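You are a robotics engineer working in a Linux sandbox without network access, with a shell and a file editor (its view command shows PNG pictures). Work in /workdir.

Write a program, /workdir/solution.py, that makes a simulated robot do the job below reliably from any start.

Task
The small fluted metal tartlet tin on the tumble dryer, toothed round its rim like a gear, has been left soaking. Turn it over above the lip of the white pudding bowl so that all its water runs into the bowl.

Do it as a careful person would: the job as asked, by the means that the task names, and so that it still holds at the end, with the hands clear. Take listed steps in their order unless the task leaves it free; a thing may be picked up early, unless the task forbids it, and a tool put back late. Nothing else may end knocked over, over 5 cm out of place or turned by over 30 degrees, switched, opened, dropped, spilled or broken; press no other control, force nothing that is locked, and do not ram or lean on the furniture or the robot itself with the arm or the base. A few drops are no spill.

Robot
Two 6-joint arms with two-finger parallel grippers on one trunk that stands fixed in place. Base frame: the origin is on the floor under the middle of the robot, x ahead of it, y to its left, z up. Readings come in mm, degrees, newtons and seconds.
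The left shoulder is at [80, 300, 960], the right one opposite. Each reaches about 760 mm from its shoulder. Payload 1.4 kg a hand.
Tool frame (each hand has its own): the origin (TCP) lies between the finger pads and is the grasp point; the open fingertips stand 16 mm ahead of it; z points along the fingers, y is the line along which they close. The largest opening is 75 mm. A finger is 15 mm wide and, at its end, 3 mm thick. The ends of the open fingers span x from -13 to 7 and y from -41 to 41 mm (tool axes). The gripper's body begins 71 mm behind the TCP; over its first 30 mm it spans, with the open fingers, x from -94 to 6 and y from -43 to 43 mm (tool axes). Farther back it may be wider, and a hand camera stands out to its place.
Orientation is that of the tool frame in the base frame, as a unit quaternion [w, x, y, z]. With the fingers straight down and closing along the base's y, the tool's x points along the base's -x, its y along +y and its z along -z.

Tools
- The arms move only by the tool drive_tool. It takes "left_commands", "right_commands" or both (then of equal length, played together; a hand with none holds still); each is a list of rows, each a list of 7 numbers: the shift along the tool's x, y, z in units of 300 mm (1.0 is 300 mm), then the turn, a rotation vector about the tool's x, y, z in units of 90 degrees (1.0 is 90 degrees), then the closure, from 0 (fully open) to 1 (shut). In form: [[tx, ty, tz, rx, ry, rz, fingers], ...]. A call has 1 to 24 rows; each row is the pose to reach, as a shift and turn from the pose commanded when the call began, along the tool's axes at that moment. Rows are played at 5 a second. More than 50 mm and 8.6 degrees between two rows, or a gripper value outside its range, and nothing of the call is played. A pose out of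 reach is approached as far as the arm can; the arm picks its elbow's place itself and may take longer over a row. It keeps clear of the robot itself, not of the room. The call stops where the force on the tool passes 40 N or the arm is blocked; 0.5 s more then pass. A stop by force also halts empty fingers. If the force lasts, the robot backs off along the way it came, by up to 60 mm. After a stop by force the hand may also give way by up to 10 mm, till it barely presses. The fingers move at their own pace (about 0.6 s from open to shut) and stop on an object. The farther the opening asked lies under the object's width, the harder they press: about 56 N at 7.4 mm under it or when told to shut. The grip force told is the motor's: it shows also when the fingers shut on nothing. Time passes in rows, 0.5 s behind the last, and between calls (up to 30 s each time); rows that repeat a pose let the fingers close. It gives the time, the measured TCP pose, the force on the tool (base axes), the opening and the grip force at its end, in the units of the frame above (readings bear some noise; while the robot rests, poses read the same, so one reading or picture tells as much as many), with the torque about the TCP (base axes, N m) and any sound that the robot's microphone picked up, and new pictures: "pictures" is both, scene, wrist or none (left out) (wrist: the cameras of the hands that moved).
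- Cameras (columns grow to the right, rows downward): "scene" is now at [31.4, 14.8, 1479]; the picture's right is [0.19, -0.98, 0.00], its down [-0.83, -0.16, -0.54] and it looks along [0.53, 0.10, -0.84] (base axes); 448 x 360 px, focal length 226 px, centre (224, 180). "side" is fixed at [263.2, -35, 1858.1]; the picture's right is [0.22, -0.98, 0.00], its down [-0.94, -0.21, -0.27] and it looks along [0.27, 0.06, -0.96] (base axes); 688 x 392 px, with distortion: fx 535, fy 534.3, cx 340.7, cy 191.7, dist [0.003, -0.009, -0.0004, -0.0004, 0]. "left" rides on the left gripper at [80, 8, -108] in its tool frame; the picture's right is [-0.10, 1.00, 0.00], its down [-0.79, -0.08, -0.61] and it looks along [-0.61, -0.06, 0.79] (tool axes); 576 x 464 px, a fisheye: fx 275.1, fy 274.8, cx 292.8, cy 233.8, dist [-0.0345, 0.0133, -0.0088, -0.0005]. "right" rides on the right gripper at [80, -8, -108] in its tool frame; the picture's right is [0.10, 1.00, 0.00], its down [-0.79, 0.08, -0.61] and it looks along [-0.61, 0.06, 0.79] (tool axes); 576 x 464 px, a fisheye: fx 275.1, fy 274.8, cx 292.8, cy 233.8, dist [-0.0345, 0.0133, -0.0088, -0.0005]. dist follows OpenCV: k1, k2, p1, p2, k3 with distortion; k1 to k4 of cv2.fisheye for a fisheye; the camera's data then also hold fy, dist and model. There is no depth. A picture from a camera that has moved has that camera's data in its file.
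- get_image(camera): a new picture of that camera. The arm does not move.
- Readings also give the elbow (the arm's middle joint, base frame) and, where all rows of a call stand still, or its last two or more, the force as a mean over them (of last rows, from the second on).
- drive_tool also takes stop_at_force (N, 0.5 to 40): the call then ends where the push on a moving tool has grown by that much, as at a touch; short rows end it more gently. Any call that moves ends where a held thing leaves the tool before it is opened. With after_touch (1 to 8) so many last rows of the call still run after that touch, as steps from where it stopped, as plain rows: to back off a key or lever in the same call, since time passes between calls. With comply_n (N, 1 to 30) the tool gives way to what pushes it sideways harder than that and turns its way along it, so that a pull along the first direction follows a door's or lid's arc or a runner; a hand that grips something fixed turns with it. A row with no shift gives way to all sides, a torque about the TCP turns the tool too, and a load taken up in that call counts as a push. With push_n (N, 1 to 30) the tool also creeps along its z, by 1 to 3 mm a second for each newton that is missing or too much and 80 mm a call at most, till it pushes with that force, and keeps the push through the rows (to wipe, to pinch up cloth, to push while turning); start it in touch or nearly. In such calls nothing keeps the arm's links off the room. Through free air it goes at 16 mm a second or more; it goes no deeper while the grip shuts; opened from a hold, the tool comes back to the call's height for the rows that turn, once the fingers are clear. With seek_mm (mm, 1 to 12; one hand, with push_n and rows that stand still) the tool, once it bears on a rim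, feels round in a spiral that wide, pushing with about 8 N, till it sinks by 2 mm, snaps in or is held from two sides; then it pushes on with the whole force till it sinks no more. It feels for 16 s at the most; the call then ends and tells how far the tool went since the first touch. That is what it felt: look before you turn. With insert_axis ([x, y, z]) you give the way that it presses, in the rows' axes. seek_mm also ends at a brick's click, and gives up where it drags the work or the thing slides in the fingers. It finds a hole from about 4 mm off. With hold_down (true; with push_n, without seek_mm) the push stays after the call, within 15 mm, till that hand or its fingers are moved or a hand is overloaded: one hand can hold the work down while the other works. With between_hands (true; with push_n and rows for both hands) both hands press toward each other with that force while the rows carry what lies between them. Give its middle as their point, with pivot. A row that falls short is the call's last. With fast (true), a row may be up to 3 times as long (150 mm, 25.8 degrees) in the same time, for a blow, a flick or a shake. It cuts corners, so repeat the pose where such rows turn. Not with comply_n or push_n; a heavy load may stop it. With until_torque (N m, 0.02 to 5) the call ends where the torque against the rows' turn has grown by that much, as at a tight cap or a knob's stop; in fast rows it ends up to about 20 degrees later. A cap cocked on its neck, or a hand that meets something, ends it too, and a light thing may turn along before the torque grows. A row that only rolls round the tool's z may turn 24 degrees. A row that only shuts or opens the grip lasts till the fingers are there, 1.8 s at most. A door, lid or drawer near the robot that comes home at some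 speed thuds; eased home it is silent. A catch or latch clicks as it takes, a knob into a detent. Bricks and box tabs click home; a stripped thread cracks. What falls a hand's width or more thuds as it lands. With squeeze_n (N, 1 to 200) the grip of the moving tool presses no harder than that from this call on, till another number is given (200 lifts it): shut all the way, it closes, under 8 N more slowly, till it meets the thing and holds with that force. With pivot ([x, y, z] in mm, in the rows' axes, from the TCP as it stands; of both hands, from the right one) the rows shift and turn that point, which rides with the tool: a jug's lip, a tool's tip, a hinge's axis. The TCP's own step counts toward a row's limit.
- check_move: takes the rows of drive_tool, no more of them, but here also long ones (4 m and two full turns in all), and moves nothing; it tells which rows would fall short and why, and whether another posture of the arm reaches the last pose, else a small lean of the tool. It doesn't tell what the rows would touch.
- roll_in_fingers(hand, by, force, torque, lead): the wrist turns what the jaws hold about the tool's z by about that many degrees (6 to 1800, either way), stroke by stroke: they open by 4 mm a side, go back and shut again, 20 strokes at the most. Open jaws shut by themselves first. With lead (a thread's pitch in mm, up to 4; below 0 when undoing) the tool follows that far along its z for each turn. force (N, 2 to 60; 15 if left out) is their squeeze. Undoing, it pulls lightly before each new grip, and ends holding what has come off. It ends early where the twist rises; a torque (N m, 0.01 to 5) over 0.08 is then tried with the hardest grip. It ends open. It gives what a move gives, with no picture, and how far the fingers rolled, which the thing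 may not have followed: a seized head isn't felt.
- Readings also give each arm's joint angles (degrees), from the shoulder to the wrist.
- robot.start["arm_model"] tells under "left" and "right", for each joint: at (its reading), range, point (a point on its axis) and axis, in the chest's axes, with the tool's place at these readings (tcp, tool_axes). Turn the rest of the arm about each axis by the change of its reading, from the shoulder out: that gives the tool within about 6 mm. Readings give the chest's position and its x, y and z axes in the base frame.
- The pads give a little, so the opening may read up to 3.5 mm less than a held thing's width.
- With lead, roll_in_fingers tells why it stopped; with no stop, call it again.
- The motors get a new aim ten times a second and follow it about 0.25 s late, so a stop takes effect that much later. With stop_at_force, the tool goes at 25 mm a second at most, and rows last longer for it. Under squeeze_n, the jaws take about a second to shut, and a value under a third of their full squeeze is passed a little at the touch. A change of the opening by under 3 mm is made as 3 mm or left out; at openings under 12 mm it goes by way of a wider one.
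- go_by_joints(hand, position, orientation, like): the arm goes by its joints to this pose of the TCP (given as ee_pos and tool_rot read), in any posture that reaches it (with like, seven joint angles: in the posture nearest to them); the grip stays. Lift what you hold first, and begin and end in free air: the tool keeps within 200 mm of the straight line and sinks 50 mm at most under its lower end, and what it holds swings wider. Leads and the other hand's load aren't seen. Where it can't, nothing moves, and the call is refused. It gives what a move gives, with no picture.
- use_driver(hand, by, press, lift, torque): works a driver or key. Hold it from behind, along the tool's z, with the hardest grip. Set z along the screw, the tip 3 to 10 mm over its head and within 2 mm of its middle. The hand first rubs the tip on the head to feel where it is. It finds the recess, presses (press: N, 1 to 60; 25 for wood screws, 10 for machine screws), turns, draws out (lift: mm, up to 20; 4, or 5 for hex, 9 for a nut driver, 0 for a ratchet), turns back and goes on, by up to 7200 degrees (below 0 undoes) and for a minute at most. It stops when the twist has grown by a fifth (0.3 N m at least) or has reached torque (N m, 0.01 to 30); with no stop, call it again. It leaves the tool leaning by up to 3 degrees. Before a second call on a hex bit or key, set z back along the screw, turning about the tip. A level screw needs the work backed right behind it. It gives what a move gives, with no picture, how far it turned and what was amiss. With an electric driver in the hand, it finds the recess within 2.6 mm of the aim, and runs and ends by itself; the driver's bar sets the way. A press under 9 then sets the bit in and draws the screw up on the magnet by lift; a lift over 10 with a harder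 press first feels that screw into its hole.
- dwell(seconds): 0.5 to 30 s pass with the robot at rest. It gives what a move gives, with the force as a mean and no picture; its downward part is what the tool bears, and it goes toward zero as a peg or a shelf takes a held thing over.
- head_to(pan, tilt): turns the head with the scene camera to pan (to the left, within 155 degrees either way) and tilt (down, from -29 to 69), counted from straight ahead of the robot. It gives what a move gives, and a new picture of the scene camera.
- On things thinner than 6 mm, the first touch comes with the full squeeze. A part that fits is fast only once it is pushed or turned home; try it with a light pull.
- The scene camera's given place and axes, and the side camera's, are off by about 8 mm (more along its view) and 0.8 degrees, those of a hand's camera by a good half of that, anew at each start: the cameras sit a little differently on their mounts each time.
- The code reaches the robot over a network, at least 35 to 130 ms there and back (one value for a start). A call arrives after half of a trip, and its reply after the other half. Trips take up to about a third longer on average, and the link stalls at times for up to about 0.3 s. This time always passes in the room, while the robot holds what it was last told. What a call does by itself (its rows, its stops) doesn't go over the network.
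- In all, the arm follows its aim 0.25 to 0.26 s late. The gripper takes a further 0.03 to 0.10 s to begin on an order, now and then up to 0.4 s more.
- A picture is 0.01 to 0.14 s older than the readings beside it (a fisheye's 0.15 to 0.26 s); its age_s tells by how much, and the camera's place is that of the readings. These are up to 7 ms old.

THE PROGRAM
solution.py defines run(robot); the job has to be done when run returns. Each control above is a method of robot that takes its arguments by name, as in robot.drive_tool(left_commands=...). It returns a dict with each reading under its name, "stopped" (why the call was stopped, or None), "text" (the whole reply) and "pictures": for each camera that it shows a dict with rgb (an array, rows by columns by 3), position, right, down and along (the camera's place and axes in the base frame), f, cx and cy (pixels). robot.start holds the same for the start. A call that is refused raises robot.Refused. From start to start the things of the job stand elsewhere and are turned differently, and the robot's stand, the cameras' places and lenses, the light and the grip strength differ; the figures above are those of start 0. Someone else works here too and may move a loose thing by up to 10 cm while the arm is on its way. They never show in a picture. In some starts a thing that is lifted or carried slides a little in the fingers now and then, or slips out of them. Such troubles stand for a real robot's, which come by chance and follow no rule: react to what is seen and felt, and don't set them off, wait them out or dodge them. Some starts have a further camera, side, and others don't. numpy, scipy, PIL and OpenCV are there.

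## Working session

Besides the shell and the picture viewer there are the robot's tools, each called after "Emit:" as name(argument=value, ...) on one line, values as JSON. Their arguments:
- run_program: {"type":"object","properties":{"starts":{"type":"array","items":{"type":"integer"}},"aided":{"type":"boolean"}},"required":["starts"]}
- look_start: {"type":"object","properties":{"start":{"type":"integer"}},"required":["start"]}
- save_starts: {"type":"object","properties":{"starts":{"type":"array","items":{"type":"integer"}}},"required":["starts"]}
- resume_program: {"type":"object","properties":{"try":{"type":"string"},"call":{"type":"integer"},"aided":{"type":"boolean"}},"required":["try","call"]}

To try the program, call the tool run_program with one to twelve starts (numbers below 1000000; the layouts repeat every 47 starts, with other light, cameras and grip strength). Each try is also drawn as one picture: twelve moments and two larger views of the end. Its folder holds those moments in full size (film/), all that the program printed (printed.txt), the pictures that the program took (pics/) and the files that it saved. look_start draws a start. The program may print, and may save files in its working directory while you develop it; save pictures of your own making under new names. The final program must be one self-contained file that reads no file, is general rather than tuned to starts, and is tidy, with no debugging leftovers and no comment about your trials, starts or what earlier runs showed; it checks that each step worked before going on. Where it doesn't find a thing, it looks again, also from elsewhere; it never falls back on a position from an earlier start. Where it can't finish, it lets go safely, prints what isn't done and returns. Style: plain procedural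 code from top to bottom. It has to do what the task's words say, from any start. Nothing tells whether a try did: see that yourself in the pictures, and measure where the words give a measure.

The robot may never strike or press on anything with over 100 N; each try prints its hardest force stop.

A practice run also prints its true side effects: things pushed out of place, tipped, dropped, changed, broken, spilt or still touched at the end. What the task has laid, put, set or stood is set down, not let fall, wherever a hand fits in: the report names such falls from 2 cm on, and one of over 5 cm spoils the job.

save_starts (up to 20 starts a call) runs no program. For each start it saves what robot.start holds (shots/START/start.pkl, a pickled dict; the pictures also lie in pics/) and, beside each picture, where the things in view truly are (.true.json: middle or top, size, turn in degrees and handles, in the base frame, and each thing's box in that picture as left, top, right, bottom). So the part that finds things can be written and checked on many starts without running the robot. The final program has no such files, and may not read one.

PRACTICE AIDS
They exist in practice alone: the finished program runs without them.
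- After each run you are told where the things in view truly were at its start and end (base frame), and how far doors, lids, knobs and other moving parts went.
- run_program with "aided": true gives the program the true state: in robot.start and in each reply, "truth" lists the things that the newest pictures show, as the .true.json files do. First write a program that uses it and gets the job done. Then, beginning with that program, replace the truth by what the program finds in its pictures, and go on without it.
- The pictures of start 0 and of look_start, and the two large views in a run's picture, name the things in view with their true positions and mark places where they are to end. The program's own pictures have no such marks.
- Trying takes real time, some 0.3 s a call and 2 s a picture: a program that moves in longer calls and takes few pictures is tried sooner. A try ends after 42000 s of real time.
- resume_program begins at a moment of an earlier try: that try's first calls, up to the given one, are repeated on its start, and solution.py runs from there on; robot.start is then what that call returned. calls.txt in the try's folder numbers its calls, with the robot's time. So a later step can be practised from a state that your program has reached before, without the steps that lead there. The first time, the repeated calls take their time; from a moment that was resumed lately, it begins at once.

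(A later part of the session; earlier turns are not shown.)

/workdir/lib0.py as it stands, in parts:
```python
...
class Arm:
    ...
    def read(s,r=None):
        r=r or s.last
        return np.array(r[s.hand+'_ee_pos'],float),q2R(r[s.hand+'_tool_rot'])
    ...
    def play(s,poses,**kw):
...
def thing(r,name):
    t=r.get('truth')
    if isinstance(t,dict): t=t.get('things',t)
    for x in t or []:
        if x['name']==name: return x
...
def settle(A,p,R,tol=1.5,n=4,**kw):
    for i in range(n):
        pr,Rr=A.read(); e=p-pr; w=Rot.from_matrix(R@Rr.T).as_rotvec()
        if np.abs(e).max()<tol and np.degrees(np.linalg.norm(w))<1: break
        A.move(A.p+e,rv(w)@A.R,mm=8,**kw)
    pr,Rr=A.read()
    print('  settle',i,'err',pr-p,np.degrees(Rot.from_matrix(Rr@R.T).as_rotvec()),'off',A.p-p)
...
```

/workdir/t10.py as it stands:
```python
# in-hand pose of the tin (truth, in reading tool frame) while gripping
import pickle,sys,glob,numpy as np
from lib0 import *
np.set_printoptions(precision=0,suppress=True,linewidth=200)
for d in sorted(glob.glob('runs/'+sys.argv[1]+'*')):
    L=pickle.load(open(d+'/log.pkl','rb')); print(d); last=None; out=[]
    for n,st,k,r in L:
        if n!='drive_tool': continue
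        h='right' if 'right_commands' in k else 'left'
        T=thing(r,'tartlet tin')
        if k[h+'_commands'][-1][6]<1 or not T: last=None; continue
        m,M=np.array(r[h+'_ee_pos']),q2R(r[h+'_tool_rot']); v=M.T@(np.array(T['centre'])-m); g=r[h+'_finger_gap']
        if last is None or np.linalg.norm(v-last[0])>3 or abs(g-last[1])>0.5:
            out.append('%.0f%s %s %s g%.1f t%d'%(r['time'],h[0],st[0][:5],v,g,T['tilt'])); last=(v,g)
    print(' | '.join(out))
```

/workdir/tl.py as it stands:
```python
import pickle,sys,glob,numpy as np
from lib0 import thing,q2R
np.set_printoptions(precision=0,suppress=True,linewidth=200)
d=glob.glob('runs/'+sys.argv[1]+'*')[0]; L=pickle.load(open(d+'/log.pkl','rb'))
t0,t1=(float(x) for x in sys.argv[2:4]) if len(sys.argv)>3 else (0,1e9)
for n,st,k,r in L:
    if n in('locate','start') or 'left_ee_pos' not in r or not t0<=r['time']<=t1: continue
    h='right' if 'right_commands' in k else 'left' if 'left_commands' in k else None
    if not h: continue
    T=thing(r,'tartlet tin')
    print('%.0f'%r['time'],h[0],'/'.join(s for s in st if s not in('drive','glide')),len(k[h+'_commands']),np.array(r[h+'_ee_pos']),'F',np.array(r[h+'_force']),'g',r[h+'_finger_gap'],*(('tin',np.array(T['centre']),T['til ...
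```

```bash
cd /workdir; python t10.py 016_start103; python t10.py 016_start108; python tl.py 016_start108 24 38; python tl.py 016_start103 96 108; python - <<'EOF'
import pickle
L=pickle.load(open('runs/016_start108/log.pkl','rb'))
for n,st,k,r in L:
    if n=='drive_tool' and r.get('stopped'): print(r['text'][:900])
EOF
```

```text
runs/016_start103
48l handl [ 5. -6.  4.] g56.1 t0 | 59l handl [ 3. -9.  7.] g56.1 t2 | 99r handl [15. -6. 19.] g55.9 t4 | 105r handl [ 888. -167. -111.] g0.0 t33
runs/016_start108
27r handl [ 7.  3. 13.] g56.2 t1 | 34r handl [108.  61.  38.] g0.0 t0 | 64r handl [-0.  3. 19.] g55.9 t4 | 118r handl [ 4.  3. 11.] g55.9 t0 | 129r handl [0. 1. 7.] g55.7 t4 | 167r handl [-3.  3.  7.] g55.7 t87 | 171r handl [-2. -1.  8.] g55.7 t43 | 179r handl [ 1. -0.  8.] g55.7 t4
24 r handle_tin/pick_up/approach/trim 1 [606.  43. 877.] F [-9. -6. -1.] g 75.0 tin [608.  48. 863.] 0 20.0
27 r handle_tin/pick_up/work_fingers 8 [607.  43. 877.] F [-1. -1.  0.] g 56.2 tin [610.  48. 863.] 1 32.0
29 r handle_tin/pick_up/rise/trim 8 [604.  41. 900.] F [-4. -2. -3.] g 56.2 tin [606.  45. 886.] 2 32.0
31 r handle_tin/pick_up/rise/trim 4 [605.  43. 911.] F [ 5.  4. -2.] g 56.2 tin [609.  47. 896.] 1 32.0
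32 r handle_tin/pick_up/rise/trim 2 [607.  43. 915.] F [-1. -1. -2.] g 56.2 tin [610.  48. 901.] 1 32.0
34 r handle_tin/reach_bowl/carry/rise/trim 7 [597.  36. 971.] F [-1.  0. -1.] g 0.0 tin [531.  64. 863.] 0 -7.0
36 r withdraw/let_go/work_fingers 4 [597.  36. 971.] F [-1. -1. -0.] g 75.0 tin [531.  64. 863.] 0 -7.0
38 r withdraw/let_go 8 [ 578.   22. 1034.] F [-7. -4. -4.] g 75.0 tin [531.  64. 863.] 0 -7.0
96 r handle_tin/pick_up/approach/trim 1 [399. -82. 885.] F [-2. -2. -2.] g 75.0 tin [412. -82. 863.] 0 135.0
99 r handle_tin/pick_up/work_fingers 8 [399. -83. 884.] F [-2. -1.  1.] g 55.9 tin [415. -82. 864.] 4 141.0
102 r handle_tin/pick_up/rise/trim 8 [397. -85. 915.] F [-1. -0. -5.] g 55.9 tin [412. -85. 894.] 5 141.0
102 r handle_tin/pick_up/rise/trim 2 [399. -84. 923.] F [-0. -1. -4.] g 55.9 tin [415. -84. 902.] 4 141.0
105 r handle_tin/reach_bowl/carry/rise/trim 11 [ 402.  -82. 1019.] F [0. 1. 0.] g 0.0 tin [ 164. -342.  179.] 33 133.0
107 r withdraw/let_go/work_fingers 4 [ 402.  -82. 1019.] F [-1. -1.  0.] g 74.6 tin [-251.  -79.   23.] 52 -47.0
time: 34.0
left_ee_pos: [399.8, 399.7, 1058.9]
left_tool_rot: [0.377, -0.08, 0.922, 0.036]
left_force: [0.0, -0.6, 1.0]
left_moment: [0.05, -0.01, -0.01]
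left_finger_gap: 75.0
left_grasp_force: 0.1
left_joint angles: [-18.1, -11.1, 0.0, 105.2, 41.7, 84.5, -6.0]
left_elbow: [30.8, 290.2, 1218.8]
right_ee_pos: [596.8, 35.6, 971.1]
right_tool_rot: [0.408, -0.254, 0.87, 0.111]
right_force: [-0.6, 0.1, -0.8]
right_moment: [-0.03, -0.01, -0.01]
right_finger_gap: 0.0
right_grasp_force: 40.6
right_joint angles: [32.2, 51.9, 0.0, 43.6, 34.5, 90.5, -0.6]
right_elbow: [252.9, -178.9, 1122.9]
right joints allow a turn about the tool's z of: [120.0, -120.0]
chest position: [0.0, -0.1, 960.1]
chest axes: [[1.0, 0.0, 0.0], [0.0, 1.0, 0.0], [0.0, 0.0, 1.0]]
head pan, tilt: [-2.9, 48.1]
stopped in row 5 (right hand): the held thing left the tool; the commanded pose is now the measured one
```

```bash
cd /workdir; cat ov.py | head -30; grep -n "" runs/016_start108/calls.txt | sed -n 18,34p | cut -c1-110; ls runs/016_start108/film runs/016_start108/pics | head -50 | tr '\n' ' '
```

```text
# overlay of logged locate calls: python ov.py RUN idx idx ...
import pickle,sys,glob
for f in ('p1_geom','p2_see','p2b_scene','p2c_wrist'): exec(open(f+'.py').read())
def locs(run): return [e for e in pickle.load(open(glob.glob('runs/'+run+'*')[0]+'/log.pkl','rb')) if e[0]=='locate']
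def tile(k,out,size=400,text=''):
    cam=k['camera']; shape=OUTLINES['bowl' if k['lip'] else 'tin']
    pts=project(cam,silhouette(cam,shape,out[0],out[1],6)[0]); g=project(cam,silhouette(cam,shape,k['centre'],k['axes'],12)[0])
    c=(pts.min(0)+pts.max(0))/2; r=max((pts.max(0)-pts.min(0)).max()*0.7,45); s=size/(2*r)
    M=np.array([[-s,0,size/2+s*c[0]],[0,-s,size*0.375+s*c[1]]]); im=cv2.warpAffine(cam['rgb'],M,(size,int(size*.75)),flags=cv2.INTER_CUBIC)
    for P,col in ((g,(0,120,255)),(pts,(255,0,0))):
        for p in P@M[:,:2].T+M[:,2]: cv2.circle(im,(int(round(p[0])),int(round(p[1]))),1,col,-1)
    cv2.putText(im,text+' %.2f'%out[2],(4,14),0,0.5,(0,160,0),2); return im
def sheet(T,n=3,name='v/ov.png'):
    while len(T)%n: T.append(T[0]*0)
    cv2.imwrite(name,np.vstack([np.hstack(T[i:i+n]) for i in range(0,len(T),n)])[...,::-1])
if __name__=='__main__':
    L=locs(sys.argv[1]); sheet([tile(L[i][2],L[i][3],text=str(i)) for i in map(int,sys.argv[2:])])
18:18 24.4 s get_image
19:19 27.0 s drive_tool
20:20 29.2 s drive_tool
21:21 30.6 s drive_tool
22:22 31.6 s drive_tool
23:23 31.8 s get_image
24:24 34.0 s drive_tool
25:25 35.8 s drive_tool
26:26 38.0 s drive_tool
27:27 41.8 s drive_tool
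28:28 42.9 s head_to
29:29 47.5 s drive_tool
30:30 48.3 s drive_tool
31:31 48.4 s get_image
32:32 49.6 s drive_tool
33:33 51.6 s drive_tool
34:34 52.6 s drive_tool
runs/016_start108/film: 00_0s.png 01_16s.png 02_34s.png 03_43s.png 04_60s.png 05_77s.png 06_94s.png 07_113s.png 08_137s.png 09_154s.png 10_185s.png 11_205s.png  runs/016_start108/pics: 000_left.json 000_left.png 000_right.json 000_right.png 000_scene.json 000_scene.png 000_side.json 000_side.png 003_left.json 003_left.png 007_right.json 007_right.png 008_scene.json 008_scene.png 010_right.json 010_right.png 015_right.json 015_right.png 018_right.json 018_right.png 021_right.json 021_right.png 027_right.json 027_right.png 034_scene.json 034_scene.png 038_right.json 038_right.png 046_right.json 046_right.png 049_right.json 049_right.png 053_right.json 053_right.png 059_right.json 
```

View /workdir/runs/016_start108/film.png

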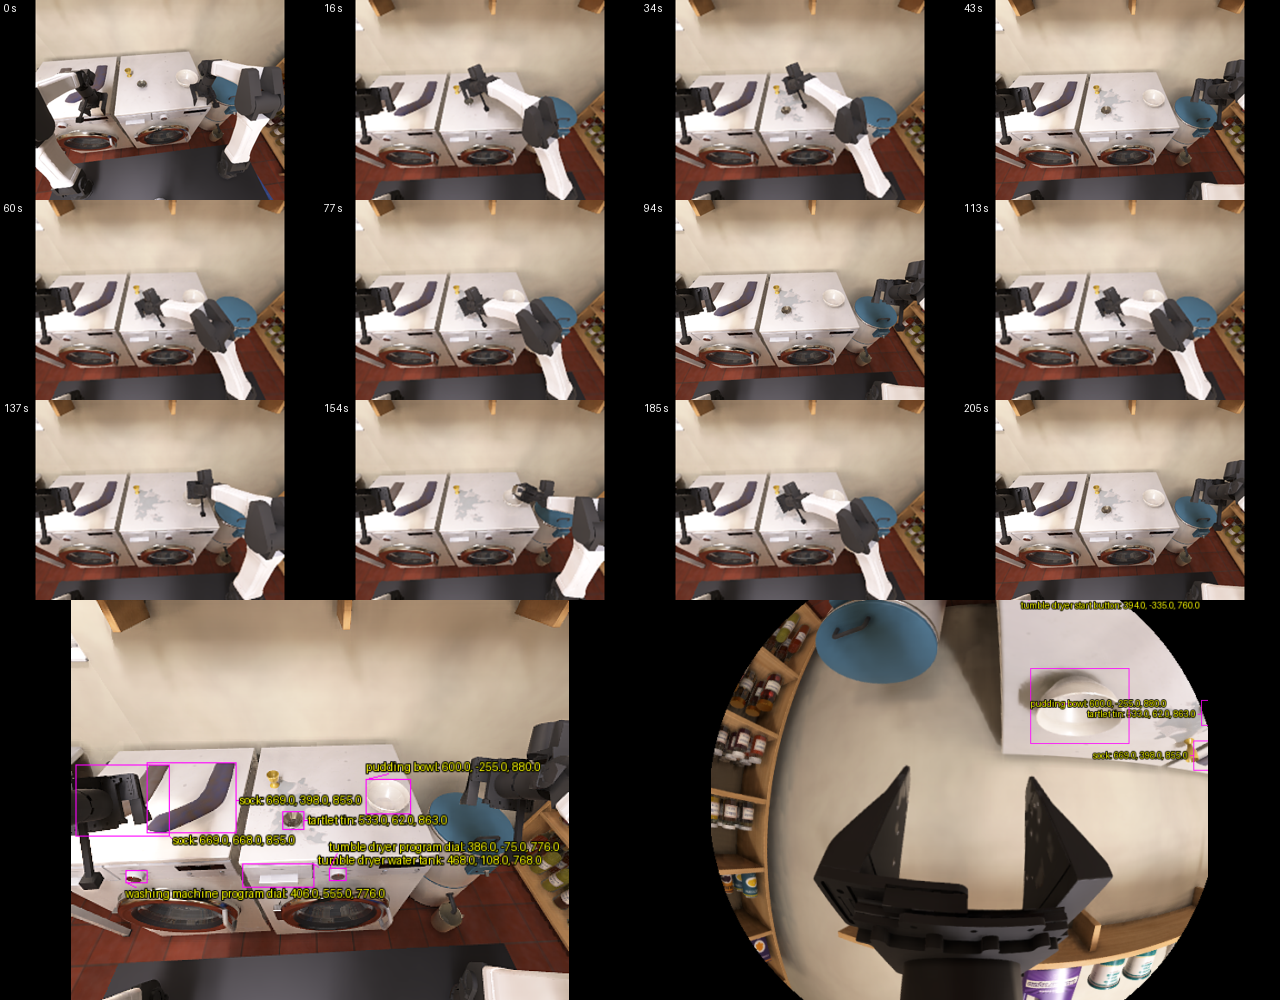

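```bash
cd /workdir; cat > e6.py <<'EOF'
def run(robot):
    A=Arm(robot,'right'); A.g=1.0
    A.p=A.p+np.array([0,0,10.])
    for i in range(22):
        r=A.play([(A.p+np.array([-0.5,0,4]),A.R,1.0)],pictures='wrist')
        p,R=A.read(); t=thing(r,'tartlet tin')
        print('%.1f'%r['time'],'%.0f'%p[2],r['right_finger_gap'],r['right_grasp_force'],t and np.array(t['centre'])-p,t and (t['tilt'],t['yaw']))
        if r['right_finger_gap']<20: break
EOF
cat lib0.py e6.py > solution.py
```

```text
(no output)
```

Emit:
resume_program(try="016_start108", call=23, aided=true)

```text
start 108: the program ran to its end; ended at 34 s after 3 calls; force stops 0; side effects: spilled 17 ml or g; something was spilt; picture: runs/017_start108/film.png
truly, at the start (base frame, mm): tartlet tin middle [608.0, 48.0, 863.0], turned 20.0 degrees; pudding bowl middle [600.0, -255.0, 880.0], turned 40.0 degrees; washing machine start button middle [414.0, 295.0, 760.0], slid to -0.0 (shut 0.0, open 2.0); tumble dryer start button middle [394.0, -335.0, 760.0], slid to -0.0 (shut 0.0, open 2.0); tumble dryer power button middle [394.0, -230.0, 760.0], slid to -0.0 (shut 0.0, open 2.0); washing machine power button middle [414.0, 400.0, 760.0], slid to -0.0 (shut 0.0, open 2.0); tumble dryer water tank middle [468.0, 108.0, 768.0], slid to 0.0 (shut 0.0, open 200.0); tumble dryer program dial middle [386.0, -75.0, 776.0], turned to -0.0 degrees (shut 0.0, open 315.0); washing machine program dial middle [406.0, 555.0, 776.0], turned to -0.0 degrees (shut 0.0, open 315.0); sock middle [669.0, 398.0, 855.0], its own corners (two of the hem, then the upper outer ends) [[526.0, 527.0, 859.0], [603.0, 336.0, 852.0], [850.0, 313.0, 853.0], [849.0, 393.0, 855.0]], the middle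 of its top edge [621.0, 418.0, 852.0], 100% lying open; egg cup middle [720.0, 139.0, 877.0], turned -180.0 degrees
truly, at the end (base frame, mm): tartlet tin middle [561.0, 39.0, 863.0], turned 23.0 degrees; pudding bowl middle [600.0, -255.0, 880.0], turned 40.0 degrees; egg cup middle [720.0, 139.0, 877.0], turned -180.0 degrees; tumble dryer water tank middle [468.0, 108.0, 768.0], slid to 0.0 (shut 0.0, open 200.0); tumble dryer program dial middle [386.0, -75.0, 776.0], turned to -0.0 degrees (shut 0.0, open 315.0); washing machine power button middle [414.0, 400.0, 760.0], slid to -0.0 (shut 0.0, open 2.0); washing machine start button middle [414.0, 295.0, 760.0], slid to -0.0 (shut 0.0, open 2.0); washing machine program dial middle [406.0, 555.0, 776.0], turned to -0.0 degrees (shut 0.0, open 315.0); sock middle [669.0, 398.0, 855.0], its own corners (two of the hem, then the upper outer ends) [[526.0, 527.0, 859.0], [603.0, 336.0, 852.0], [850.0, 313.0, 853.0], [849.0, 393.0, 855.0]], the middle of its top edge [621.0, 418.0, 852.0], 100% lying open; tumble dryer power button middle [394.0, -230.0, 760.0], slid to -0.0 (shut 0.0, open 2.0); sock middle [669.0, 668.0, 855.0], its own corners (two of the hem, then the upper outer ends) [[526.0, 797.0, 859.0], [603.0, 606.0, 852.0], [850.0, 583.0, 853.0], [849.0, 663.0, 855.0]], the middle of its top edge [621.0, 688.0, 852.0], 100% lying open
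truly, parts that move: washing machine start button slides from 0 (shut) to 2 (open) mm: -0 at the start, -0 to -0 on the way, -0 at the end; tumble dryer start button slides from 0 (shut) to 2 (open) mm: -0 at the start, -0 to -0 on the way, -0 at the end; tumble dryer power button slides from 0 (shut) to 2 (open) mm: -0 at the start, -0 to -0 on the way, -0 at the end; washing machine power button slides from 0 (shut) to 2 (open) mm: -0 at the start, -0 to -0 on the way, -0 at the end; tumble dryer water tank slides from 0 (shut) to 200 (open) mm: 0 at the start, 0 to 0 on the way, 0 at the end; tumble dryer program dial turns from 0 (shut) to 315 (open) degrees: -0 at the start, -0 to -0 on the way, -0 at the end; washing machine program dial turns from 0 (shut) to 315 (open) degrees: -0 at the start, -0 to -0 on the way, -0 at the end
32.7 918 56.2 53.9 [  3.    4.8 -14.7] (1, 32.0)
33.5 924 57.2 0.1 [ -0.2   3.4 -48.5] (13, 29.0)
STOPPED stopped in row 1 (right hand): the held thing left the tool; the commanded pose is now the measured one
34.2 924 0.0 41.8 [-45.8  -3.2 -60.8] (0, 23.0)
```

```bash
cd /workdir
cat > e7.py <<'EOF'
def run(robot):
    A=Arm(robot,'right'); A.g=0.0
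    p0,R=A.read()
    settle(A,p0+np.array([2,1.5,-8.]),R,tol=1.2,n=5)
    r=A.play([(A.p,A.R,1.0)]*8,squeeze_n=56,pictures='wrist')
    A.p=A.p+np.array([0,0,12.])
    for i in range(16):
        p,R=A.read(); t=thing(r,'tartlet tin')
        print('%.1f'%r['time'],'%.0f'%p[2],r['right_finger_gap'],r['right_grasp_force'],t and np.array(t['centre'])-p,t and (t['tilt'],t['yaw']))
        if r['right_finger_gap']<20: break
        r=A.play([(A.p+np.array([-0.5,0,6]),A.R,1.0)],pictures='wrist')
EOF
cat lib0.py e7.py > solution.py
```

```text
(no output)
```

Emit:
resume_program(try="016_start108", call=18, aided=true)

```text
start 108: the program ran to its end; ended at 42 s after 19 calls; force stops 0; side effects: tartlet tin is still touched; picture: runs/018_start108/film.png
truly, at the start (base frame, mm): tartlet tin middle [608.0, 48.0, 863.0], turned 20.0 degrees; pudding bowl middle [600.0, -255.0, 880.0], turned 40.0 degrees; washing machine start button middle [414.0, 295.0, 760.0], slid to -0.0 (shut 0.0, open 2.0); tumble dryer start button middle [394.0, -335.0, 760.0], slid to -0.0 (shut 0.0, open 2.0); tumble dryer power button middle [394.0, -230.0, 760.0], slid to -0.0 (shut 0.0, open 2.0); washing machine power button middle [414.0, 400.0, 760.0], slid to -0.0 (shut 0.0, open 2.0); tumble dryer water tank middle [468.0, 108.0, 768.0], slid to 0.0 (shut 0.0, open 200.0); tumble dryer program dial middle [386.0, -75.0, 776.0], turned to -0.0 degrees (shut 0.0, open 315.0); washing machine program dial middle [406.0, 555.0, 776.0], turned to -0.0 degrees (shut 0.0, open 315.0); sock middle [669.0, 398.0, 855.0], its own corners (two of the hem, then the upper outer ends) [[526.0, 527.0, 859.0], [603.0, 336.0, 852.0], [850.0, 313.0, 853.0], [849.0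, 393.0, 855.0]], the middle of its top edge [621.0, 418.0, 852.0], 100% lying open; egg cup middle [720.0, 139.0, 877.0], turned -180.0 degrees
truly, at the end (base frame, mm): tartlet tin middle [608.0, 46.0, 931.0], turned 31.0 degrees; pudding bowl middle [600.0, -255.0, 880.0], turned 40.0 degrees; egg cup middle [720.0, 139.0, 877.0], turned -180.0 degrees; tumble dryer water tank middle [468.0, 108.0, 768.0], slid to 0.0 (shut 0.0, open 200.0); tumble dryer program dial middle [386.0, -75.0, 776.0], turned to -0.0 degrees (shut 0.0, open 315.0); washing machine power button middle [414.0, 400.0, 760.0], slid to -0.0 (shut 0.0, open 2.0); washing machine start button middle [414.0, 295.0, 760.0], slid to -0.0 (shut 0.0, open 2.0); washing machine program dial middle [406.0, 555.0, 776.0], turned to -0.0 degrees (shut 0.0, open 315.0); sock middle [669.0, 398.0, 855.0], its own corners (two of the hem, then the upper outer ends) [[526.0, 527.0, 859.0], [603.0, 336.0, 852.0], [850.0, 313.0, 853.0], [849.0, 393.0, 855.0]], the middle of its top edge [621.0, 418.0, 852.0], 100% lying open; tumble dryer power button middle [394.0, -230.0, 760.0], slid to -0.0 (shut 0.0, open 2.0); sock middle [669.0, 668.0, 855.0], its own corners (two of the hem, then the upper outer ends) [[526.0, 797.0, 859.0], [603.0, 606.0, 852.0], [850.0, 583.0, 853.0], [849.0, 663.0, 855.0]], the middle of its top edge [621.0, 688.0, 852.0], 100% lying open
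truly, parts that move: washing machine start button slides from 0 (shut) to 2 (open) mm: -0 at the start, -0 to -0 on the way, -0 at the end; tumble dryer start button slides from 0 (shut) to 2 (open) mm: -0 at the start, -0 to -0 on the way, -0 at the end; tumble dryer power button slides from 0 (shut) to 2 (open) mm: -0 at the start, -0 to -0 on the way, -0 at the end; washing machine power button slides from 0 (shut) to 2 (open) mm: -0 at the start, -0 to -0 on the way, -0 at the end; tumble dryer water tank slides from 0 (shut) to 200 (open) mm: 0 at the start, 0 to 0 on the way, 0 at the end; tumble dryer program dial turns from 0 (shut) to 315 (open) degrees: -0 at the start, -0 to -0 on the way, -0 at the end; washing machine program dial turns from 0 (shut) to 315 (open) degrees: -0 at the start, -0 to -0 on the way, -0 at the end; tumble dryer drum turns from 0 (shut) to 120 (open) degrees: -0 at the start, -0 to -0 on the way, -0 at the end
  settle 2 err [ 0.   1.  -0.6] [-0.1  0.1  0.1] off [2.6 0.8 1.5]
28.6 869 55.7 54.2 [ 0.8  3.9 -5.6] (0, 31.0)
29.4 869 55.7 54.1 [ 0.7  4.1 -6. ] (0, 31.0)
30.2 869 55.7 54.0 [ 1.3  2.9 -5.9] (1, 31.0)
31.0 872 55.7 54.6 [ 1.9  2.7 -6.2] (1, 31.0)
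31.8 872 55.7 54.3 [ 1.9  2.2 -7. ] (2, 31.0)
32.6 877 55.7 54.1 [ 1.8  2.7 -7.4] (2, 31.0)
33.5 880 55.7 54.1 [ 1.6  1.8 -7. ] (2, 31.0)
34.3 887 55.7 54.3 [ 1.9  1.8 -6.7] (2, 31.0)
35.1 892 55.7 54.1 [ 1.1  2.3 -7. ] (2, 31.0)
35.9 901 55.7 54.7 [ 1.9  1.9 -6.6] (2, 31.0)
36.7 905 55.7 54.2 [ 1.7  2.2 -6.8] (2, 31.0)
37.5 914 57.2 0.8 [ 2.5  2.3 -8. ] (3, 31.0)
38.9 925 55.2 54.0 [  4.6   2.5 -22.8] (11, 31.0)
39.7 926 55.2 54.0 [  3.8   2.3 -23.5] (11, 31.0)
40.5 934 55.2 53.9 [  3.8   2.1 -22.8] (11, 31.0)
41.4 940 55.2 53.0 [  4.1   1.9 -22.6] (11, 31.0)
```

```bash
cd /workdir
cut -c1-150 runs/016_start114/notes.txt | head -14; cut -c1-150 runs/016_start115/notes.txt; python ov.py 016_start114 0 1 2 3 4 5
```

```text
10 survey (array([436., 176.]), array([ 544., -268.]), array([388., 208.]), 193)
10 plan 0.0 right 51.69 40 None
15 see confirm_tin tin d [ 5.8 28.  23.9] turn [ 2.2 -4.9  0. ] 0.96
23 survey (array([436., 176.]), array([ 552., -276.]), array([388., 208.]), 193)
23 plan 0.0 right 53.19 40 None
28 see confirm_tin tin d [ 18.6  24.4 -27.3] turn [-5.1  2.7  0. ] 0.93
33 survey (array([436., 176.]), array([ 552., -276.]), array([388., 208.]), 194)
33 plan 15.0 right 53.34 40 None
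40 see confirm_tin tin d [-0.1  0.7 -9.8] turn [-1.7 -0.2  0. ] 0.81
40 plan 20.0 right 53.57 35 None
45 see approach tin d [-16.1 -33.9  24. ] turn [-2.2  4.6 -0. ] 0.81
53 survey (array([436., 176.]), array([ 552., -276.]), array([388., 208.]), 193)
53 plan 20.0 right 53.57 35 None
59 see confirm_tin tin d [-1.2 -4.2  2.5] turn [ 3.  -0.7 -0. ] 0.77
11 survey (array([624., 220.]), array([504., -28.]), array([404., 268.]), 194)
11 plan 0.0 left -8.07 40 None
14 see confirm_tin tin d [ 4.6 -6.4 10.5] turn [-1.5 -0.7  0. ] 0.81
14 plan 0.0 left -8.41 40 None
21 see approach tin d [-1.9  2.2 -0.2] turn [-1.2 -0.2  0. ] 0.95
24 see approach tin d [-2.5  4.7 -0. ] turn [0.  0.4 0. ] 0.89
27 see approach tin d [-0.7 -0.3 -0.1] turn [-0.8  0.4 -0. ] 0.93
27 miss [0.6 0.1 0.9]
33 see check_hold tin d [ 2.1  0.6 -0. ] turn [-0.7  0.3 -0. ] 0.96
33 hold [-2.8  0.   4. ] [ 4.8 -0.7 -0.4] 63.0
42 see check_hold tin d [ 2.9 -0.6  3.2] turn [-2.9  7.5 -0. ] 1.0
42 hold [-7.   1.2  3.9] [ 6.7 -3.5  2.7] 55.4
42 see measure_bowl lip d [ -6.6 -13.4   4.3] turn [-1.8 -0.9 -0. ] 0.76
49 see check_hold tin d [ 5.2 -5.1 -2.3] turn [3.5 7.5 0. ] 0.95
49 hold [-9.4  0.8 11.1] [11.1 -9.4  1.2] 55.1
49 see measure_bowl lip d [-4.   0.4 -1.3] turn [-2.2  0.1  0. ] 0.73
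78 tilt 136.24 135.69
108 down [17.2 14.2 11.8  8.7  6.2  5.5  5.3  5.3]
118 marks False
119 survey (array([620., 220.]), array([504., -28.]), array([404., 268.]), 198)
119 end
```

View /workdir/v/ov.png

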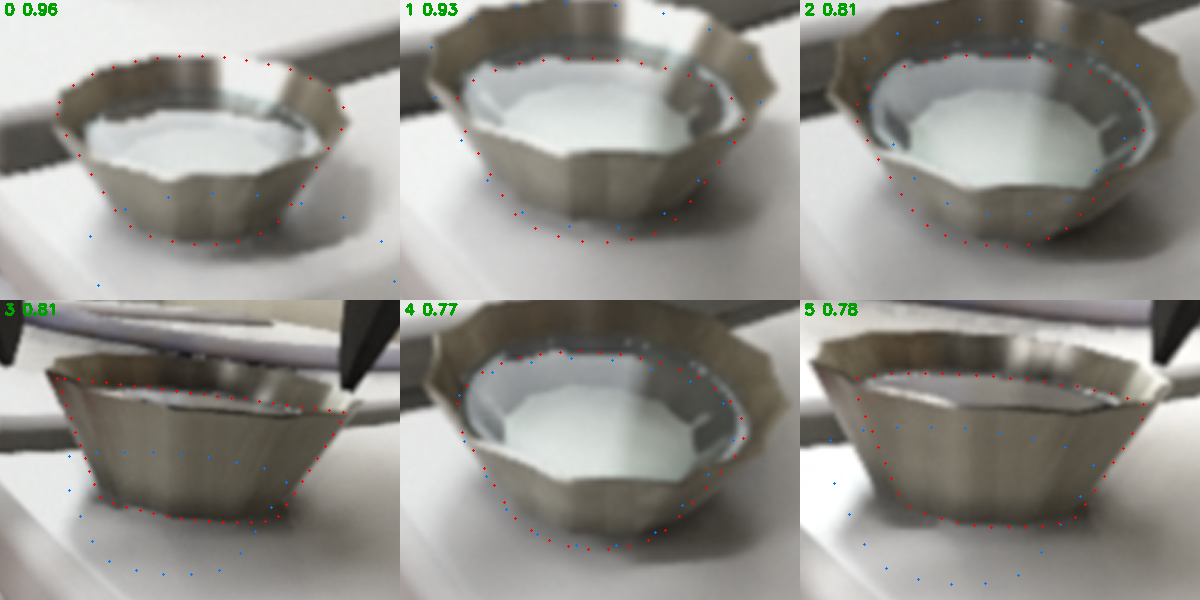

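```bash
cd /workdir; python tl.py 016_start115 27 62 | cut -c1-150 | sed 's/handle_tin\///'; python t10.py 016_start1 | grep -v runs | cut -c1-330
```

```text
30 l pick_up/work_fingers 8 [620. 224. 884.] F [-4.  0.  0.] g 63.0 tin [627. 223. 863.] 0 92.0
32 l pick_up/rise/trim 8 [617. 224. 905.] F [ 0. -1. -3.] g 63.0 tin [623. 224. 882.] 2 92.0
33 l pick_up/rise/trim 4 [619. 223. 922.] F [-1. -0. -3.] g 63.0 tin [626. 223. 900.] 1 92.0
36 l reach_bowl/carry/rise/trim 7 [621. 224. 987.] F [-1. -1. -4.] g 63.0 tin [628. 223. 965.] 0 92.0
41 l reach_bowl/carry/travel 24 [410.  44. 982.] F [ 1.  0. -2.] g 55.4 tin [424.  41. 959.] 16 82.0
42 l reach_bowl/carry/travel/trim 1 [409.  42. 985.] F [ 5. -3.  1.] g 55.4 tin [422.  39. 961.] 16 82.0
46 l reach_bowl/go_over_bowl/carry/rise/trim 4 [410.  42. 987.] F [ 2. -2. -0.] g 55.4 tin [424.  38. 964.] 10 77.0
48 l reach_bowl/go_over_bowl/carry/travel 8 [453. -33. 974.] F [-4.  4. -2.] g 55.1 tin [468. -37. 951.] 13 76.0
49 l reach_bowl/go_over_bowl/carry/trim 2 [454. -35. 968.] F [-0.  1.  3.] g 55.1 tin [469. -39. 945.] 13 76.0
52 l reach_bowl/go_over_bowl/carry/rise/trim 4 [454. -37. 962.] F [ 3. -4.  0.] g 54.4 tin [469. -43. 940.] 9 77.0
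53 l reach_bowl/go_over_bowl/carry/rise/trim 2 [454. -36. 971.] F [ 6. -4. -3.] g 54.4 tin [470. -42. 948.] 8 77.0
54 l reach_bowl/go_over_bowl/carry/travel 2 [445. -29. 966.] F [ 2. -2. -3.] g 54.4 tin [461. -35. 944.] 8 76.0
55 l reach_bowl/go_over_bowl/carry/travel/trim 1 [445. -29. 969.] F [-0.  0. -2.] g 54.4 tin [460. -35. 947.] 8 76.0
55 l reach_bowl/go_over_bowl/carry/trim 1 [445. -30. 969.] F [ 3. -2. -0.] g 54.4 tin [461. -36. 947.] 7 76.0
56 l reach_bowl/go_over_bowl/carry/trim 1 [445. -30. 968.] F [ 2. -0.  1.] g 54.4 tin [461. -36. 947.] 7 76.0
57 l reach_bowl/go_over_bowl/carry/trim 1 [444. -30. 966.] F [-1.  2.  1.] g 54.4 tin [460. -37. 945.] 7 76.0
59 l pour 6 [443. -34. 969.] F [-2.  1. -0.] g 54.4 tin [455. -40. 946.] 21 83.0
61 l pour 6 [449. -44. 978.] F [-7.  6. -4.] g 54.4 tin [459. -49. 955.] 35 96.0
48l handl [ 5. -6.  4.] g56.1 t0 | 59l handl [ 3. -9.  7.] g56.1 t2 | 99r handl [15. -6. 19.] g55.9 t4 | 105r handl [ 888. -167. -111.] g0.0 t33
40l handl [-2. -6.  8.] g55.9 t1 | 50l handl [-4. -8. 12.] g55.9 t6 | 89r handl [2. 6. 4.] g63.1 t0 | 102r handl [2. 2. 3.] g63.1 t0 | 111r handl [ 3. -1.  4.] g63.1 t1 | 119r handl [ 6. -1.  5.] g63.1 t30 | 125r handl [9. 2. 6.] g63.1 t76 | 126r handl [ 5. -0.  4.] g63.1 t88 | 128r handl [ 5. -3.  2.] g63.1 t99 | 130r handl [ 5
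27r handl [ 26. -17.  20.] g56.0 t0 | 38r handl [21. -5. 26.] g56.0 t0 | 52r handl [17. -9. 24.] g56.0 t13 | 54r handl [ 11. -11.  23.] g56.0 t28 | 55r handl [  6. -11.  25.] g56.0 t40 | 57r handl [  2. -11.  28.] g56.0 t53 | 59r handl [ -2. -13.  30.] g56.0 t67 | 61r handl [ -6. -13.  32.] g56.0 t81 | 62r handl [ -8. -10.  30.]
26l handl [10.  7. 17.] g64.4 t0 | 72l handl [18.  7. 16.] g64.4 t0 | 80l handl [20.  2. 17.] g64.4 t1 | 85l handl [21.  6. 17.] g64.4 t1 | 95l handl [18.  9. 19.] g64.4 t29 | 98l handl [14. 13. 19.] g64.4 t59 | 100l handl [11. 15. 21.] g64.4 t73 | 102l handl [ 5. 16. 21.] g64.4 t86 | 106l handl [ 4. 18. 18.] g64.4 t111 | 107l h
27r handl [ 7.  3. 13.] g56.2 t1 | 34r handl [108.  61.  38.] g0.0 t0 | 64r handl [-0.  3. 19.] g55.9 t4 | 118r handl [ 4.  3. 11.] g55.9 t0 | 129r handl [0. 1. 7.] g55.7 t4 | 167r handl [-3.  3.  7.] g55.7 t87 | 171r handl [-2. -1.  8.] g55.7 t43 | 179r handl [ 1. -0.  8.] g55.7 t4
27l handl [14.  6. 17.] g56.0 t0 | 38l handl [19. 10. 16.] g56.0 t2 | 88r handl [0. 4. 6.] g55.6 t1 | 108r handl [4. 4. 7.] g55.6 t4 | 116r handl [4. 8. 7.] g55.6 t15 | 117r handl [7. 8. 8.] g55.6 t30 | 121r handl [10.  5.  9.] g55.6 t60 | 126r handl [7. 7. 6.] g55.6 t98 | 128r handl [ 7. 12.  5.] g55.6 t111 | 132r handl [ 6. 15
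25l handl [ 6.  2. 24.] g55.9 t1 | 36l handl [ 9.  5. 23.] g55.9 t2 | 49l handl [ 7.  8. 23.] g55.9 t13 | 51l handl [ 2. 10. 24.] g55.9 t28 | 52l handl [-2.  9. 25.] g55.9 t42 | 54l handl [-7.  9. 26.] g55.9 t56 | 56l handl [-10.   9.  25.] g55.9 t71 | 60l handl [-11.   5.  22.] g55.9 t92 | 61l handl [-12.   2.  20.] g55.9 t104 
36l handl [14.  1. 18.] g64.4 t0 | 45l handl [16.  7. 18.] g64.4 t1 | 50l handl [15.  3. 18.] g64.4 t1 | 62l handl [13.  5. 27.] g55.0 t32 | 64l handl [14. -0. 27.] g55.0 t47 | 66l handl [15. -8. 29.] g55.0 t61 | 68l handl [ 11. -15.  29.] g54.7 t75 | 70l handl [  6. -19.  30.] g54.7 t89 | 72l handl [  3. -20.  30.] g54.7 t101 |
37r handl [11. -5. 12.] g56.2 t0 | 47r handl [ 7. -0. 11.] g56.2 t1 | 52r handl [ 7. -5. 12.] g56.2 t0 | 63r handl [ 2. -3. 11.] g56.2 t30 | 66r handl [-2. -3. 11.] g56.2 t60 | 70r handl [-3. -1.  8.] g56.2 t87 | 72r handl [-2.  0.  5.] g56.2 t95 | 74r handl [1. 1. 3.] g56.2 t105 | 77r handl [ 5.  3. -0.] g56.2 t125 | 84r handl 
27r handl [ 5.  0. 13.] g55.9 t1 | 35r handl [ 3.  3. 13.] g55.9 t0 | 44r handl [ 3. -0. 14.] g55.9 t0 | 58r handl [ 4.  1. 12.] g55.9 t95 | 70r handl [ 1.  1. 11.] g55.9 t89 | 79r handl [ 4.  0. 14.] g55.9 t3

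30l handl [11.  1. 19.] g63.0 t0 | 41l handl [ 9.  6. 25.] g55.4 t16 | 52l handl [13.  4. 24.] g54.4 t9 | 61l handl [ 6.  5. 24.] g54.4 t35 | 63l handl [ 3.  6. 25.] g54.4 t50 | 66l handl [-2.  7. 27.] g54.4 t77 | 72l handl [-8.  5. 26.] g54.4 t115 | 74l handl [-11.   0.  26.] g54.5 t130 | 76l handl [-12.  -3.  24.] g54.5 t142 |
```

```bash
cd /workdir
cat > mk_tins.py <<'EOF'
# collects logged tin looks with the true box in the picture -> tins.pkl
import pickle,glob,sys,cv2,numpy as np
from lib0 import thing
out=[]
for d in sorted(glob.glob('runs/0*')):
    if int(d[5:8])<9: continue
    try: L=pickle.load(open(d+'/log.pkl','rb'))
    except Exception: continue
    if not L or len(L[0])!=4: continue
    for n,st,k,r in L:
        if n=='get_image': rep=r
        if n=='locate' and not k['lip']:
            t=thing(rep,'tartlet tin')
            k=dict(k,hidden=np.packbits(k['hidden'])); out.append((d[5:],[s for s in st if s!='sight'][-1],k,r,t))
pickle.dump(out,open('tins.pkl','wb')); print(len(out)); print(out[-1][4])
EOF
python mk_tins.py
```

```text
248
{'name': 'tartlet tin', 'centre': [469.0, -39.0, 945.0], 'size': [66.0, 57.0, 25.0], 'yaw': 76.0, 'tilt': 13, 'foot_top_z': [923.0, 966.0]}
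```

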